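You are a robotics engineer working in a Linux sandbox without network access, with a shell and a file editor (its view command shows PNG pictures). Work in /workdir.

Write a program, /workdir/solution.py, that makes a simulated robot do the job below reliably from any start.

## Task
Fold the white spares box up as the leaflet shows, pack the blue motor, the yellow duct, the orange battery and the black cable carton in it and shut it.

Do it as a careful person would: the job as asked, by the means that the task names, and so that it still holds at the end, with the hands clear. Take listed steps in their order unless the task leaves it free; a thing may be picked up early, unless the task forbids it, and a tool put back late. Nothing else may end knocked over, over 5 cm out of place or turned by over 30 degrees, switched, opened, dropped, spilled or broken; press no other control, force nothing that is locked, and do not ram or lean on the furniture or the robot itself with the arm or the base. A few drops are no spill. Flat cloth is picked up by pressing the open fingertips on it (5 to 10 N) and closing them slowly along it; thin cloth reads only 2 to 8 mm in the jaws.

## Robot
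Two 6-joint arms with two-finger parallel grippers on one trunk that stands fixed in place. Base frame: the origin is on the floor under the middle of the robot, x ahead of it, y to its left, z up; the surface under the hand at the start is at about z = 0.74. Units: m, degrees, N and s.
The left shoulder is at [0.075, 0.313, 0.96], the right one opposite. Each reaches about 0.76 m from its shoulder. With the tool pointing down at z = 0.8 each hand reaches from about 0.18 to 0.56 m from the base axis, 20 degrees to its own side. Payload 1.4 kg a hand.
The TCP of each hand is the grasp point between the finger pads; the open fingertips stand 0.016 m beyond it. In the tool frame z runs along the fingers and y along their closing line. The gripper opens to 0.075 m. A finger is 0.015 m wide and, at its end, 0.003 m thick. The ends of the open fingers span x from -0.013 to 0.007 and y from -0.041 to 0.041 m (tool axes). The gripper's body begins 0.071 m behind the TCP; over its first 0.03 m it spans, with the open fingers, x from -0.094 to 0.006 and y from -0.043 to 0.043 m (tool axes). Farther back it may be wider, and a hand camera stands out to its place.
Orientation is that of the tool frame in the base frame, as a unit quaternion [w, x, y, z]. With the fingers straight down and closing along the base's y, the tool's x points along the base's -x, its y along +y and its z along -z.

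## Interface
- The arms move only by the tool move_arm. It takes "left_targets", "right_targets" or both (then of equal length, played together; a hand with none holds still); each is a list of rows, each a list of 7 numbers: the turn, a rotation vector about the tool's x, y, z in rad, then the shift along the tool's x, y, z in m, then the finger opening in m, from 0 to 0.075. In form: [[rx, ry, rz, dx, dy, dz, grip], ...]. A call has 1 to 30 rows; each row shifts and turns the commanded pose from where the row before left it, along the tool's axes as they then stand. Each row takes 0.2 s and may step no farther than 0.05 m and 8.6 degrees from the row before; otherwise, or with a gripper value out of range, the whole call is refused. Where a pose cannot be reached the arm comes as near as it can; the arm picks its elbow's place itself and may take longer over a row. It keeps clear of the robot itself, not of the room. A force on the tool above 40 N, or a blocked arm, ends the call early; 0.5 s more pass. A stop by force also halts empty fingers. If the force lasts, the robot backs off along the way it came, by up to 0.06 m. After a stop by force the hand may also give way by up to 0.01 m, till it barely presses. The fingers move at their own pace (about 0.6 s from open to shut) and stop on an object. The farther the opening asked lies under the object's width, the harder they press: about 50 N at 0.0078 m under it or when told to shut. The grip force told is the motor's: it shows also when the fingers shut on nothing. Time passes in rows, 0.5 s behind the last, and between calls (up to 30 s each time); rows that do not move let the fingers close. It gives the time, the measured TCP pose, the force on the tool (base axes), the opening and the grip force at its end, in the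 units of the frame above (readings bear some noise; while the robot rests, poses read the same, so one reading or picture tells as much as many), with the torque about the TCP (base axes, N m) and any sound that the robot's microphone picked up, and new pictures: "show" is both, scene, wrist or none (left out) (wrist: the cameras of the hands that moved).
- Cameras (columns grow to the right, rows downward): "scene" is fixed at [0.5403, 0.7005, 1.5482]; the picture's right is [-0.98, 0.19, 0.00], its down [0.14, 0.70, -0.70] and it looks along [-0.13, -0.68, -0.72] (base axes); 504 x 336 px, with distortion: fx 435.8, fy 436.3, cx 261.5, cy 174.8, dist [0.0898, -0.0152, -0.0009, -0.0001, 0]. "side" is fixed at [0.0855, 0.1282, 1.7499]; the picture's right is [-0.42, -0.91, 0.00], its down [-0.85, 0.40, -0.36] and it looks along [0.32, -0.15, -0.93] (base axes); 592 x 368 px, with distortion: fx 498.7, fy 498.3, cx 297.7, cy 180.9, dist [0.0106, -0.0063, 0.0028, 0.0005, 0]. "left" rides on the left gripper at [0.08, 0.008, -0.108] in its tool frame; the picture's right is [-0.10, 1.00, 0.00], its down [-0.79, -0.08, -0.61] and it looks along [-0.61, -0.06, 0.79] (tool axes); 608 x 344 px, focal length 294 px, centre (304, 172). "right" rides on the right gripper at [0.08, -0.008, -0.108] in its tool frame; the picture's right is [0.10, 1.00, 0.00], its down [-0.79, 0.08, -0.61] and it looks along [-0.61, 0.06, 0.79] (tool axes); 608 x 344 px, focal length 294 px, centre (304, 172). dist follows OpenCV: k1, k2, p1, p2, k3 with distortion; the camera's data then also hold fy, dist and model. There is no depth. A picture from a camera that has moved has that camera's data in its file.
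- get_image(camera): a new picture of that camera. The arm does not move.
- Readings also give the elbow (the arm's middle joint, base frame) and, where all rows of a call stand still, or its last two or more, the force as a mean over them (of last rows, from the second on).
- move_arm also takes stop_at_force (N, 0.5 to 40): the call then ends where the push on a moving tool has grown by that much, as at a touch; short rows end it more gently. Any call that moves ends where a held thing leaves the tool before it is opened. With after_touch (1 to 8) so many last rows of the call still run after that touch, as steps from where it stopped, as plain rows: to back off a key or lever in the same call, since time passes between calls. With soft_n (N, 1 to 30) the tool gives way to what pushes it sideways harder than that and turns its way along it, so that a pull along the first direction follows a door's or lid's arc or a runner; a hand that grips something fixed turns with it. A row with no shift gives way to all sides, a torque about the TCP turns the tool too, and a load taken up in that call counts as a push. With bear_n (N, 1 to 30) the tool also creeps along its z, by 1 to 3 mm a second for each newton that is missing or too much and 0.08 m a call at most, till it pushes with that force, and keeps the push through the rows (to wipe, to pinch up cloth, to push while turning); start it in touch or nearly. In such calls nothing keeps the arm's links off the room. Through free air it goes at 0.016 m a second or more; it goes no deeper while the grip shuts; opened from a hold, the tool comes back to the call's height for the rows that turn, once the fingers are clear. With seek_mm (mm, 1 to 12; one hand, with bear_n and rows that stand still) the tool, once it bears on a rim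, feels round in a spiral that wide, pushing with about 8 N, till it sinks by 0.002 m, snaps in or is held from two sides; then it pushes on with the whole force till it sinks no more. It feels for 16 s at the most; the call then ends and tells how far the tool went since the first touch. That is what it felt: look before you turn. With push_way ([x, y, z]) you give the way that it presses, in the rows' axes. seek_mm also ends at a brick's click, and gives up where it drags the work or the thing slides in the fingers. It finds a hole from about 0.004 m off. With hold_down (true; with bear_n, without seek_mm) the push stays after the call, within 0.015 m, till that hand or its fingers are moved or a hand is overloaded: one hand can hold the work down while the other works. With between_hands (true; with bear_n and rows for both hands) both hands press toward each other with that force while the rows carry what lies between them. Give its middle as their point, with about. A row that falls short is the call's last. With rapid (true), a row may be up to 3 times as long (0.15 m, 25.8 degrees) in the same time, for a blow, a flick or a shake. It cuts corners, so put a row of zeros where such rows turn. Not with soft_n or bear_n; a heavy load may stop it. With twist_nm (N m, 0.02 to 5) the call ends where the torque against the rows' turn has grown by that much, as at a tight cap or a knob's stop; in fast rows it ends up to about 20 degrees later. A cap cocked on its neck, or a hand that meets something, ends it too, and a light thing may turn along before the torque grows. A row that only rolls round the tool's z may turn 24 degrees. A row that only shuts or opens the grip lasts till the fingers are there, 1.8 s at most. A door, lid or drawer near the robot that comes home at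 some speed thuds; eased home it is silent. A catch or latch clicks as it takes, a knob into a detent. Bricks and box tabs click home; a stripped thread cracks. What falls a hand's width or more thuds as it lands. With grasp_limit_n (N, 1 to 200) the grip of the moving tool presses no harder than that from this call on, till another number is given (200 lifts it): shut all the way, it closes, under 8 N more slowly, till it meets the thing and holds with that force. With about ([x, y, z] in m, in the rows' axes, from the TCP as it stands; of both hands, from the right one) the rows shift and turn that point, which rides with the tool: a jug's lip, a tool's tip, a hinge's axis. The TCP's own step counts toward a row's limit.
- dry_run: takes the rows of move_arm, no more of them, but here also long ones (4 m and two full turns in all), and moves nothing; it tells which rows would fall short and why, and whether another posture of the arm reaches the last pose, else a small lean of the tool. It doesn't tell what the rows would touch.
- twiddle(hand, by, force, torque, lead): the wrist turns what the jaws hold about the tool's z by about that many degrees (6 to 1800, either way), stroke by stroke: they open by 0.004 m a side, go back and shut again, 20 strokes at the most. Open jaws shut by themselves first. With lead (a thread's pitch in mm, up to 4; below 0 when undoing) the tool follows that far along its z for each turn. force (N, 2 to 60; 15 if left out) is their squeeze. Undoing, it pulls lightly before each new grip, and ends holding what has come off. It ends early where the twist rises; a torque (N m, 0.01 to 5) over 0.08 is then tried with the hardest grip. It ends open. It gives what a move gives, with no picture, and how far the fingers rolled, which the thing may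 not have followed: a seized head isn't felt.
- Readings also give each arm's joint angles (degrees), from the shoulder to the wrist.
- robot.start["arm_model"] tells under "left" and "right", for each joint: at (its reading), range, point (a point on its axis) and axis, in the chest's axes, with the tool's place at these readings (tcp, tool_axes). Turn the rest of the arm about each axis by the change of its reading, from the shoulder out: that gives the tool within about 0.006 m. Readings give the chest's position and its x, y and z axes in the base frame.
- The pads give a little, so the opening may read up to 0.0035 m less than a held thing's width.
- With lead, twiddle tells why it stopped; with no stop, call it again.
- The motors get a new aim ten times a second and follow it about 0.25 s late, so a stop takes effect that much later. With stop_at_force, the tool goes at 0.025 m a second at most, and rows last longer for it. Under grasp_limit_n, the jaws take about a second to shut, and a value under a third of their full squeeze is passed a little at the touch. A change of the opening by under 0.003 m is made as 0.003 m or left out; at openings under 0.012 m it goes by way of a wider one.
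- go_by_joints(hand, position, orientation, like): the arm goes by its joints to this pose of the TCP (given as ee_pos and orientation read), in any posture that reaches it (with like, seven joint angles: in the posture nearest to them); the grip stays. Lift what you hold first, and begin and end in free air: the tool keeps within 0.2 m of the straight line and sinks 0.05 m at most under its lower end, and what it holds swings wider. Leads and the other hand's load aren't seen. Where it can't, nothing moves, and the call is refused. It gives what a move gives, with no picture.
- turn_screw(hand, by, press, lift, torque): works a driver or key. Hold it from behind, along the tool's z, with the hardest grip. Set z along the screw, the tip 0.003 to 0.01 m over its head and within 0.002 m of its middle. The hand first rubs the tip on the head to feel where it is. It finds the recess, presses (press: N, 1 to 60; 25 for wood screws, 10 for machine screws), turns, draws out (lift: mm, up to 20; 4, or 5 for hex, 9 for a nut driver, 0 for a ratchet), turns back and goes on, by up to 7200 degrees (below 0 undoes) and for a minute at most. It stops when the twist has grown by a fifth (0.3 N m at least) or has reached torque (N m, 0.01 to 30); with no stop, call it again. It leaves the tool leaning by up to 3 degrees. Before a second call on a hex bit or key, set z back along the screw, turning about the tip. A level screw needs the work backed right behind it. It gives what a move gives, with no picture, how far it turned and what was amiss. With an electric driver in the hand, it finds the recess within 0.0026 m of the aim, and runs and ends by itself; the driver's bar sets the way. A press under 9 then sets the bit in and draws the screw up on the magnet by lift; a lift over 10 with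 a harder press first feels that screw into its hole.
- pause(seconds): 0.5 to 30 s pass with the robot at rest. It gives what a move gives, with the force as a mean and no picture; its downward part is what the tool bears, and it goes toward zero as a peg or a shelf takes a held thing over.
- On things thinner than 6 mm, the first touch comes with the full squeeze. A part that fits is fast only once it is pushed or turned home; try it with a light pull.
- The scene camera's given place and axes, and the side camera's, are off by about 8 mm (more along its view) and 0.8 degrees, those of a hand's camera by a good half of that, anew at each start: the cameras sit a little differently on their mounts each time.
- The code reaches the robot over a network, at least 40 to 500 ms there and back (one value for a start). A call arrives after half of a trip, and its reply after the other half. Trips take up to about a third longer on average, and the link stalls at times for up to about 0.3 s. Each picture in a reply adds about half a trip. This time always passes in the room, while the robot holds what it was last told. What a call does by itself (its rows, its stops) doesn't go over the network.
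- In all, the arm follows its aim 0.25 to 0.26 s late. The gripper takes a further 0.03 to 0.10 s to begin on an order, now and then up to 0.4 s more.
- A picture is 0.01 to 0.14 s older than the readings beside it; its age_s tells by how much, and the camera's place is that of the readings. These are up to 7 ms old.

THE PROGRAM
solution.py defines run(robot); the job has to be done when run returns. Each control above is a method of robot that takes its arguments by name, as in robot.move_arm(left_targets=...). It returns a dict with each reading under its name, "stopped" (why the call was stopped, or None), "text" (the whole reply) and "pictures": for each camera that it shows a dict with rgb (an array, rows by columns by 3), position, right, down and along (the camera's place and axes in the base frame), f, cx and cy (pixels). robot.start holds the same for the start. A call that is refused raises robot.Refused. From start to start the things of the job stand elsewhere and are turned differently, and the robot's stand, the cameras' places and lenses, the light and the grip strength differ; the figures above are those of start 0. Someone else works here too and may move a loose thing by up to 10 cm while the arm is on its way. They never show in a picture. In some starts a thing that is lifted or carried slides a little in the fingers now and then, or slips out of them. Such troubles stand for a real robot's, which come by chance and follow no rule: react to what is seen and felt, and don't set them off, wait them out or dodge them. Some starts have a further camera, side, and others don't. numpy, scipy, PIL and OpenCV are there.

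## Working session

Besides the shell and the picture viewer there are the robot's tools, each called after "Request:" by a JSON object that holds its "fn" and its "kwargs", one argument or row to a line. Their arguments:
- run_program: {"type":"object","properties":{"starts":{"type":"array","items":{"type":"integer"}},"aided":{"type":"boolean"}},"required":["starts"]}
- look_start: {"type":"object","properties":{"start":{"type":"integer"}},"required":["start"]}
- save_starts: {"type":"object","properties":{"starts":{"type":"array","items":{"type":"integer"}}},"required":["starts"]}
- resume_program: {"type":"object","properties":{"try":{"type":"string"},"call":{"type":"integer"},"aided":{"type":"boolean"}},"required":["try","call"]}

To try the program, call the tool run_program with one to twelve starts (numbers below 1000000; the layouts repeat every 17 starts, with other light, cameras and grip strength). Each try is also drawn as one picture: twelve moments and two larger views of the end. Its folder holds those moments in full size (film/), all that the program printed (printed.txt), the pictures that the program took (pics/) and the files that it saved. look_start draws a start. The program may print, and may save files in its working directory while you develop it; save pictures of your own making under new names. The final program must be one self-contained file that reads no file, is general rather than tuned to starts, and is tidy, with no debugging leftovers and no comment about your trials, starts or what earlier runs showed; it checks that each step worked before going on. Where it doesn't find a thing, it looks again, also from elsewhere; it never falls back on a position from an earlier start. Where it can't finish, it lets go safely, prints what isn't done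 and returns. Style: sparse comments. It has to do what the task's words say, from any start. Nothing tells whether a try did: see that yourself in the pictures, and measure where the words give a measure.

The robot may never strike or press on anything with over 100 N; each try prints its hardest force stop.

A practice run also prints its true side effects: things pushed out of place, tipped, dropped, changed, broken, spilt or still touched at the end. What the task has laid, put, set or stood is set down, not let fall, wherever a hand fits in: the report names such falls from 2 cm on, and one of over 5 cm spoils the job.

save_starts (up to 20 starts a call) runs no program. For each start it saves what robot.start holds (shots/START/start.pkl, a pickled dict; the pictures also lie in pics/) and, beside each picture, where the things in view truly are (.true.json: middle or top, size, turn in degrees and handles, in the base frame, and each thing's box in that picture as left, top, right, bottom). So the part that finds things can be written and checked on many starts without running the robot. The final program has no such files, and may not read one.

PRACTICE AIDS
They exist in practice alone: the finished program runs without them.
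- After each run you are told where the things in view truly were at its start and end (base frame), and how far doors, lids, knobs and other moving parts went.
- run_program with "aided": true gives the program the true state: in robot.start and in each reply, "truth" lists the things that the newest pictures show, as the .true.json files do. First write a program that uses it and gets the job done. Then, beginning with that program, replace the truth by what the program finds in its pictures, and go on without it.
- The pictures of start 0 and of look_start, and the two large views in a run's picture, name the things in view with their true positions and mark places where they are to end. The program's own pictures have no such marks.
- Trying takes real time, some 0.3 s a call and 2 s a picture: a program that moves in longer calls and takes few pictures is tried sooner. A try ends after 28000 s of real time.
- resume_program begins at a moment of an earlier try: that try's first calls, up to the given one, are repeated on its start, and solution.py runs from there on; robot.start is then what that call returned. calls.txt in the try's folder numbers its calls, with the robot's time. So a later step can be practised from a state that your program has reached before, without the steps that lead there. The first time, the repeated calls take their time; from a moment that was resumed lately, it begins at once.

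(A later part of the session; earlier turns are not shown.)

```bash
cd /workdir; ls; ls src dev; wc -l src/* dev/*.py; cat mk.sh
```

```text
dev
mk.sh
old
pics
runs
shots
solution.py
src
start0
v
dev:
a2.py
a3.py
clear.py
dbg.py
e1.py
e2.py
e3.py
e4.py
e5.py
fake.py
fit0.py
g0.py
kin.py
lib.py
motion.py
q.py
shut_ok.py
stiff.py
tips.py
top.py
v1.py
v2.py
v3.py
v4.py

src:
a_kin.py
b_rig.py
c_box.py
d_eye.py
e_survey.py
   151 src/a_kin.py
   292 src/b_rig.py
   119 src/c_box.py
   159 src/d_eye.py
   115 src/e_survey.py
    22 dev/a2.py
    34 dev/a3.py
    36 dev/clear.py
    21 dev/dbg.py
    48 dev/e1.py
    34 dev/e2.py
    34 dev/e3.py
    34 dev/e4.py
    52 dev/e5.py
    32 dev/fake.py
    71 dev/fit0.py
     5 dev/g0.py
    51 dev/kin.py
   383 dev/lib.py
   130 dev/motion.py
     9 dev/q.py
    34 dev/shut_ok.py
    13 dev/stiff.py
    39 dev/tips.py
    23 dev/top.py
    28 dev/v1.py
    32 dev/v2.py
    15 dev/v3.py
    31 dev/v4.py
  2047 total
#!/bin/bash
cat src/[a-z]_*.py dev/dbg.py "$@" > solution.py
```

```bash
cd /workdir; cat src/a_kin.py src/b_rig.py
```

```text
"""Folds the spares box, packs it and shuts it. Lengths are in mm, angles in degrees, forces in N."""
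import re
from collections import namedtuple
from copy import copy

import cv2
import numpy as np
from scipy.ndimage import map_coordinates
from scipy.optimize import least_squares
from scipy.spatial.transform import Rotation

X, Y, Z = np.eye(3)
TABLE = 740.0


class Trouble(Exception):
    pass


# ---- frames ----

def frame(R=None, p=(0, 0, 0)):
    T = np.eye(4)
    T[:3, 3] = p
    if R is not None:
        T[:3, :3] = R
    return T


def shift(*p):
    return frame(p=np.ravel(p))


def turn(axis, angle, about=(0, 0, 0)):
    x, y, z = np.asarray(axis, float) * np.radians(angle)
    a = np.sqrt(x * x + y * y + z * z) + 1e-12
    K = np.array([[0, -z, y], [z, 0, -x], [-y, x, 0]]) / a
    R = np.eye(3) + np.sin(a) * K + (1 - np.cos(a)) * K @ K
    return frame(R, about - R @ about)


def inv(T):
    return frame(T[:3, :3].T, -T[:3, :3].T @ T[:3, 3])


def at(T, points):
    return np.asarray(points, float) @ T[:3, :3].T + T[:3, 3]


def spin(T):
    return Rotation.from_matrix(T[:3, :3]).as_rotvec(degrees=True)


def nudge(v):
    return shift(v[:3]) @ turn(v[3:6], 1)


def blend(A, B, t):
    return frame((A @ turn(spin(inv(A) @ B), t))[:3, :3], A[:3, 3] + t * (B[:3, 3] - A[:3, 3]))


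def unit(v):
    return np.asarray(v, float) / (np.linalg.norm(v) + 1e-12)


def heading(v):
    return np.degrees(np.arctan2(v[1], v[0]))


def wrap(angle, period=360):
    return (angle + period / 2) % period - period / 2


def cos(angle):
    return np.cos(np.radians(angle))


def sin(angle):
    return np.sin(np.radians(angle))


def tool(p, yaw=0, lean=0, roll=0):
    """A tool pose; with all angles 0 the fingers point down and close along y."""
    return shift(p) @ turn(Z, yaw) @ turn(X, roll) @ turn(Y, 180 - lean)


# ---- the arms ----

LIMITS = np.array([[-148, 173], [-88, 118], [18, 175], [-88, 88], [2, 178], [-118, 118.]])
STIFFNESS = np.radians([80e3, 80e3, 80e3, 10e3, 10e3, 10e3])
STICK = np.array([0.3, 0.85, 0.62, 0.42, 0.42, 0.4])
SHOULDER = np.array([60., -300, 960])
UPPER, FORE, FORE_BEND = 264, np.hypot(60, 245), heading([245, 60])
WRIST_TO_TCP = np.array([44, 0, 166.4])
TCP_TO_TIP = np.array([-3., 0, 16])
JOINTS = [(SHOULDER, Z), ((20, 0, 0), Y), ((0, 0, UPPER), Y), ((-60, 0, 245), Y), ((0, 0, 74), X), ((0, 0, 0), Z)]
ZERO = np.array([0, 0, 0, 0, 90, 0])


def links(side, q):
    """The frames of the six joints and of the TCP; side is 1 for the left arm and -1 for the right."""
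    frames = [np.eye(4)]
    for (offset, axis), angle in zip(JOINTS, q - ZERO):
        frames.append(frames[-1] @ shift(offset) @ turn(axis, angle))
    frames.append(frames[-1] @ shift(WRIST_TO_TCP))
    mirror = np.diag([1., -side, 1, 1])
    return [mirror @ T @ mirror for T in frames[1:]]


def solve(side, T):
    """Joint angles for a pose of the TCP; out of reach, the elbow is straight."""
    mirror = np.diag([1., -side, 1, 1])
    T = mirror @ T @ mirror
    w = at(T, -WRIST_TO_TCP) - SHOULDER
    M = turn(Z, -heading(w)) @ T
    pitch = heading([M[2, 2], M[0, 2]]) % 360
    out, up = np.hypot(w[0], w[1]) - 20 - 74 * sin(pitch), w[2] - 74 * cos(pitch)
    bend = np.degrees(np.arccos(np.clip((out ** 2 + up ** 2 - UPPER ** 2 - FORE ** 2) / (2 * UPPER * FORE), -1, 1)))
    lift = heading([up, out]) - heading([UPPER + FORE * cos(bend), FORE * sin(bend)])
    return np.array([heading(w), lift, bend + FORE_BEND, pitch - lift - bend - FORE_BEND,
                     np.degrees(np.arccos(np.clip(M[1, 2], -1, 1))), heading([M[1, 1], M[1, 0]])])


def margin(q):
    return min((q - LIMITS[:, 0]).min(), (LIMITS[:, 1] - q).min())


def jacobian(side, q):
    frames = links(side, q)
    tip = at(frames[-1], TCP_TO_TIP)
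    axes = np.array([T[:3, :3] @ (axis * [-side, 1, -side]) for T, (_, axis) in zip(frames, JOINTS)])
    arms = tip - np.array([T[:3, 3] for T in frames[:6]])
    return np.c_[np.cross(axes, arms), axes].T


FINGER = np.array([(x, r, z, r) for z, r, xs in ((12, 4, (-5, 2)), (2, 4, (-18, -8, 2)), (-12, 7, (-29, -15, -1)),
                                                 (-28, 10, (-41, -22, -4)), (-48, 14, (-66, -37, -8))) for x in xs], float)
PALM = np.array([(x, y, -75, 17) for x in (-78, -55, -33, -10) for y in (-32, -11, 11, 32)], float)
WRIST = np.array([(-44, 0, z, 33) for z in (-110, -140, -170, -205)], float)
CAMERA = np.array([(20, 0, -105, 9), (40, 0, -105, 9), (60, 0, -105, 9), (83, 0, -115, 19)], float)
PLATE = np.array([(x, y, z, 0) for x in (-150, 158) for y in (-420, 420) for z in (860, 890)], float)


def body(side, q, gap):
    """The arm as clusters of balls (x, y, z, radius): two fingers, palm, wrist, camera, forearm and upper arm."""
    frames = links(side, q)
    finger = FINGER + [0, gap / 2, 0, 0]
    parts = [np.c_[at(frames[-1], balls[:, :3]), balls[:, 3]] for balls in (finger, finger * [1, -1, 1, 1], PALM, WRIST, CAMERA)]
    parts[3] = np.r_[parts[3], [(*at(frames[3], (-62, 0, 70)), 36)]]
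    return parts + [np.c_[np.linspace(frames[i][:3, 3], frames[i + 1][:3, 3], 6), np.linspace(*radii, 6)]
                    for i, radii in ((2, (62, 42)), (1, (55, 55)))]

Way = namedtuple('Way', 'pose grip force torque', defaults=(None, np.zeros(3), np.zeros(3)))


def as_way(way):
    return way if isinstance(way, Way) else Way(way)


def up(way, height, grip=None):
    way = as_way(way)
    return Way(shift(0, 0, height) @ way.pose, way.grip if grip is None else grip)


def play(force):
    """How far the readings run ahead of a loaded fingertip."""
    return np.array([2.2, 2.2, 0.7]) * force / np.hypot(np.linalg.norm(force), 2.5) + np.array([0.28, 0.28, 0.1]) * force


class Hand:
    """One arm. Its poses are those of the point between the fingertips, as it truly lies."""

    def __init__(self, name, reading):
        self.name = name
        self.side = 1 if name == 'left' else -1
        self.fix = np.zeros(15)  # joint offsets, shift of the arm's base, error of the camera's mount
        self.read(reading)
        self.mount = inv(self.pose()) @ lens(reading['pictures'][name])
        self.load = np.zeros((0, 4))
        self.grip = min(self.gap, 75)
        self.rest()

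    def read(self, reading):
        w, *xyz = reading[self.name + '_orientation']
        R = Rotation.from_quat([*xyz, w]).as_matrix()
        self.q = solve(self.side, frame(R, 1000 * np.array(reading[self.name + '_ee_pos'])))
        self.gap = 1000 * reading[self.name + '_finger_gap']
        self.force = np.array(reading[self.name + '_force'])

    def rest(self):
        self.aim = self.q.copy()
        self.goal = Way(self.pose(), self.grip)

    def pose(self, q=None, fix=None):
        fix = self.fix if fix is None else fix
        return shift(fix[6:9]) @ links(self.side, (self.q if q is None else q) + fix[:6])[-1] @ shift(TCP_TO_TIP)

    def eye(self, q=None, fix=None):
        return self.pose(q, fix) @ self.mount @ nudge((self.fix if fix is None else fix)[9:])

    def body(self, q=None, gap=None):
        parts = body(self.side, (self.q if q is None else q) + self.fix[:6], self.gap if gap is None else gap)
        return [balls + [*self.fix[6:9], 0] for balls in parts]

    def joints(self, pose):
        return solve(self.side, shift(-self.fix[6:9]) @ pose @ shift(-TCP_TO_TIP)) - self.fix[:6]

    def slack(self, way):
        return margin(self.joints(as_way(way).pose))

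    def nearest(self, pose):
        """Joint angles that come near a pose, be it in reach or not."""
        for lean in range(0, 45, 3):
            along = np.cross(pose[:3, 3] - SHOULDER * [1, -self.side, 1], Z)
            q = self.joints(turn(unit(along), lean, pose[:3, 3]) @ pose)
            if q[2] > LIMITS[2, 0] + 4 and q[3] < LIMITS[3, 1] - 2:
                break
        return np.clip(q, LIMITS[:, 0] + 1.5, LIMITS[:, 1] - 1.5)

    def bias(self, way, q):
        """How far the soft joints' aims must lie off q to press as the way asks."""
        J = jacobian(self.side, q)
        return J.T @ np.r_[way.force, way.torque] / STIFFNESS + np.degrees(np.linalg.solve(J, np.r_[play(way.force), 0, 0, 0]))

    def touch(self, point=(0, 0, 0)):
        """Where a point of the fingertips lies under the present load."""
        return at(self.pose(), point) - play(self.push())

    def push(self):
        """The force that the fingertips put on the world, from how far the joints have given way."""
        J = jacobian(self.side, self.q)[:3].T / (STIFFNESS * STICK)[:, None]
        return np.linalg.lstsq(J, (self.aim - self.q) / STICK, rcond=None)[0]

    def lead(self, ways):
        """Joint aims that run ahead of the ways by what the joints' friction holds back."""
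        last = self.joints(self.goal.pose)
        ahead = np.clip(self.aim - last - self.bias(self.goal, last), -1.5 * STICK, 1.5 * STICK)
        aims = []
        for way in ways:
            q = self.joints(way.pose)
            ahead += np.clip(np.abs(q - last) / 0.25, 0, 1) * (np.sign(q - last) * STICK - ahead)
            aims.append(q + ahead + self.bias(way, q))
            last = q
        return aims

    def trimmed(self):
        """The joint aim that should take out the present error in free air."""
        error = self.joints(self.goal.pose) - self.q
        sign = np.sign(error)
        ahead = sign * np.clip(sign * (self.aim - self.q), 0.8 * STICK, 2.5 * STICK)
        return np.where(np.abs(error) > 0.08, self.q + error + ahead, self.aim)

    def step(self, aim):
        return inv(links(self.side, self.aim)[-1]) @ links(self.side, aim)[-1]

    def row(self, aim, grip):
        aim = np.clip(aim, LIMITS[:, 0] + 0.1, LIMITS[:, 1] - 0.1)
        step, self.aim, self.grip = self.step(aim), aim, grip
        return [round(float(v), 7) for v in (*np.radians(spin(step)), *step[:3, 3] / 1000, np.clip(grip, 0, 75) / 1000)]


class Rig:
    """The robot, with what it knows of the room, the box and the parts."""

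    def __init__(self, robot):
        self.robot = robot
        self.left, self.right = self.hands = [Hand(name, robot.start) for name in ('left', 'right')]
        self.eyes = {name: lens(picture) for name, picture in robot.start['pictures'].items() if name not in ('left', 'right')}
        self.room = self.box = None
        self.parts = {}
        self.heard = ''
        self.rehearsing = False

    def other(self, hand):
        return self.left if hand is self.right else self.right

    def take(self, reply):
        for hand in self.hands:
            hand.read(reply)
        self.heard += ' '.join(re.findall(r'heard.*', reply['text']))
        self.reply = reply
        debug(self)
        return reply

    def pause(self, seconds):
        if not self.rehearsing:
            self.take(self.robot.pause(seconds=seconds))

    def view(self, name, picture=None):
        picture = picture or self.robot.get_image(camera=name)['pictures'][name]
        hand = next((h for h in self.hands if h.name == name), None)
        view = View(name, picture, hand.eye() if hand else self.eyes[name])
        view.hand, view.q = hand, hand and hand.q
        view.arms = [(h, h.q, h.gap) for h in self.hands]
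        view.hide()
        return view

    def send(self, steps, jolts=0, **options):
        """Plays steps of {hand: (joint aim, grip)}. A stop drops both hands' aims; after a jolt they are taken up again."""
        while steps:
            moving = list(steps[0])
            rows, sent = {h: [] for h in moving}, [{h: (h.aim, h.grip) for h in self.hands}]
            while steps and len(sent) <= 30 and list(steps[0]) == moving:
                gone = [h.step(steps[0][h][0]) for h in moving]
                parts = 1 + int(max(max(np.linalg.norm(T[:3, 3]) / 48, np.linalg.norm(spin(T)) / 8.3) for T in gone))
                step = steps.pop(0) if parts == 1 else {h: (h.aim + (q - h.aim) / parts, g) for h, (q, g) in steps[0].items()}
                for h in moving:
                    rows[h].append(h.row(*step[h]))
                sent.append(sent[-1] | step)
            reply = self.take(self.robot.move_arm(**{h.name + '_targets': rows[h] for h in moving}, show='none', **options))
            if reply['stopped'] or 'short by' in reply['text']:
                row = re.search(r'row (\d+)', reply['stopped'] or '')
                if not (row and jolts):
                    for hand in self.hands if reply['stopped'] else moving:
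                        hand.rest()
                    raise Trouble(reply['stopped'] or 'the arm fell short')
                jolts -= 1
                for hand in self.hands:
                    hand.aim = hand.q
                row = int(row[1])
                steps = [{h: (h.q + t * (q - h.q), g) for h, (q, g) in sent[row - 1].items()}
                         for t in np.linspace(0, 1, 11)[1:]] + sent[row:] + steps

    def move(self, paths, speed=120):
        """Plays ways for one hand or, in step, for both."""
        ways = {h: [h.goal] for h in paths}
        for step in zip(*paths.values()):
            ends, count = dict(zip(paths, map(as_way, step))), 1
            for h, b in ends.items():
                a = ways[h][-1]
                b = ends[h] = b._replace(grip=a.grip if b.grip is None else b.grip)
                gone = inv(a.pose) @ b.pose
                far = np.linalg.norm(gone[:3, 3]) + 2.5 * np.linalg.norm(b.force - a.force)
                count = max(count, far / (0.2 * speed), abs(b.grip - a.grip) / max(0.2 * speed, 12),
                            np.linalg.norm(spin(gone)) / min(7, 0.12 * speed))
            count = int(np.ceil(count / (6 if self.rehearsing else 1) - 0.05))
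            for h, b in ends.items():
                a = ways[h][-1]
                ways[h] += [Way(blend(a.pose, b.pose, t), *(u + t * (v - u) for u, v in zip(a[1:], b[1:])))
                            for t in np.arange(1, count + 1) / count]
        for h, path in ways.items():
            if min(map(h.slack, path[1:])) < (1 if self.rehearsing else 0.2):
                raise Trouble(f'the {h.name} hand cannot reach so far')
        if self.rehearsing:
            for step in list(zip(*ways.values()))[1:]:
                self.imagine(dict(zip(paths, step)))
        else:
            aims = [zip(h.lead(path[1:]), [way.grip for way in path[1:]]) for h, path in ways.items()]
            pressing = any(way.force.any() or way.torque.any() for path in ways.values() for way in path)
            self.send([dict(zip(paths, step)) for step in zip(*aims)], jolts=3 if pressing else 0)
        for h in paths:
            h.goal = ways[h][-1]

    def settle(self, *hands, within=1.5):
        for _ in range(0 if self.rehearsing else 4):
            off = [h for h in hands if np.linalg.norm((h.pose() - h.goal.pose)[:3, 3]) > within]
            if off:
                self.send([{h: (h.trimmed(), h.grip) for h in off}])

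    def squeeze(self, hand, grip, limit=200):
        if not self.rehearsing:
            self.send([{hand: (hand.aim, grip)}], jolts=3, grasp_limit_n=limit)
        hand.goal = hand.goal._replace(grip=grip)

    def clearance(self, postures, loose=True):
        """The least room round hands in these (joint angles, opening); loose takes in the table, the box and the parts."""
        bodies = {h: np.vstack(h.body(*postures.get(h, ()))[:6]) for h in self.hands}
        a, b = bodies.values()
        gaps = [(np.linalg.norm(a[:, None, :3] - b[:, :3], axis=2) - a[:, 3:] - b[:, 3]).min() + 8]
        for h in postures:
            balls = np.r_[bodies[h], np.c_[at(h.pose(postures[h][0]), h.load[:, :3]), h.load[:, 3]]]
            points, radii = balls[:, :3], balls[:, 3]
            apart = [np.linalg.norm(np.maximum(PLATE[0, :3] - points, points - PLATE[-1, :3]).clip(0), axis=1)]
            if self.room:
                apart.append(self.room.distance(points))
            if loose:
                apart.append(points[:, 2] - TABLE - (0 if self.room else 70))
                apart += [thing.distance(points) for thing in (self.box, *self.parts.values()) if thing]
            gaps.append((np.min(apart, axis=0) - radii).min())
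        return min(gaps)

    def imagine(self, ways):
        for h, way in ways.items():
            h.q = h.aim = h.joints(way.pose)
            h.gap = way.grip
            if way.pose[2, 3] < TABLE + 5 and not self.room.bears(way.pose[:3, 3]):
                raise Trouble('a finger would miss the table')
        if self.clearance({h: (h.q, h.gap) for h in ways}, loose=False) < 5:
            raise Trouble('an arm would come too near something')

    def can(self, skill, *how):
        """Goes through a skill in thought only."""
        kept = [(thing, copy(vars(thing))) for thing in (self, *self.hands)]
        self.rehearsing, self.parts = True, copy(self.parts)
        try:
            skill(self, *how)
            return True
        except Trouble as trouble:
            WHY.append(str(trouble))
            return False
        finally:
            for thing, state in kept:
                vars(thing).update(state)

    def route(self, ends, height):
        """Joint angles and openings that take the hands up to a height, over and down to their ends, if all is clear."""
        corners = {}
        for h, end in ends.items():
            high = [h.nearest(up(T, TABLE + height - T[2, 3]).pose) if T[2, 3] < TABLE + height else h.joints(T)
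                    for T in (h.goal.pose, end.pose)]
            grips = 2 * [h.goal.grip] + 2 * [h.goal.grip if end.grip is None else end.grip]
            corners[h] = np.c_[[h.joints(h.goal.pose), *high, h.joints(end.pose)], grips]
        path = [{h: c[0] for h, c in corners.items()}]
        for leg in range(3):
            gone = [inv(h.pose(c[leg, :6])) @ h.pose(c[leg + 1, :6]) for h, c in corners.items()]
            count = max(max(np.linalg.norm(T[:3, 3]) / 40, np.linalg.norm(spin(T)) / 6.3) for T in gone)
            count = 2 * int(np.ceil(count - 0.02) + (leg == 1))
            path += [{h: c[leg] + (c[leg + 1] - c[leg]) * (i + 1) / count for h, c in corners.items()} for i in range(count)]
        room = lambda i: self.clearance({h: (v[:6], v[6]) for h, v in path[i].items()})
        first, last = room(0), room(-1)
        for i in np.random.default_rng(0).permutation(len(path)):
            if room(i) < min(12, first - 2 + 3 * i, last - 2 + 3 * (len(path) - 1 - i)):
                return None
        return {h: [Way(h.pose(step[h][:6]), step[h][6]) for step in path[2::2]] for h in ends}

    def travel(self, ends):
        """Takes hands through free air."""
        ends = {h: as_way(end) for h, end in ends.items()}
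        if min(h.slack(end) for h, end in ends.items()) < 1:
            raise Trouble('a hand cannot reach so far')
        if self.rehearsing:
            self.imagine({h: end._replace(grip=h.goal.grip if end.grip is None else end.grip) for h, end in ends.items()})
            for h, end in ends.items():
                h.goal = Way(end.pose, h.gap)
            return
        for height in (0, 75, 100, 130, 160, 200, 240, 280):
            route = self.route(ends, height)
            if route:
                return self.move(route, 240)
        if len(ends) == 1:
            raise Trouble('there is no free way for the hand')
        for h in sorted(ends, key=lambda h: h.side * (h.goal.pose - ends[h].pose)[1, 3]):
            self.travel({h: ends[h]})
```

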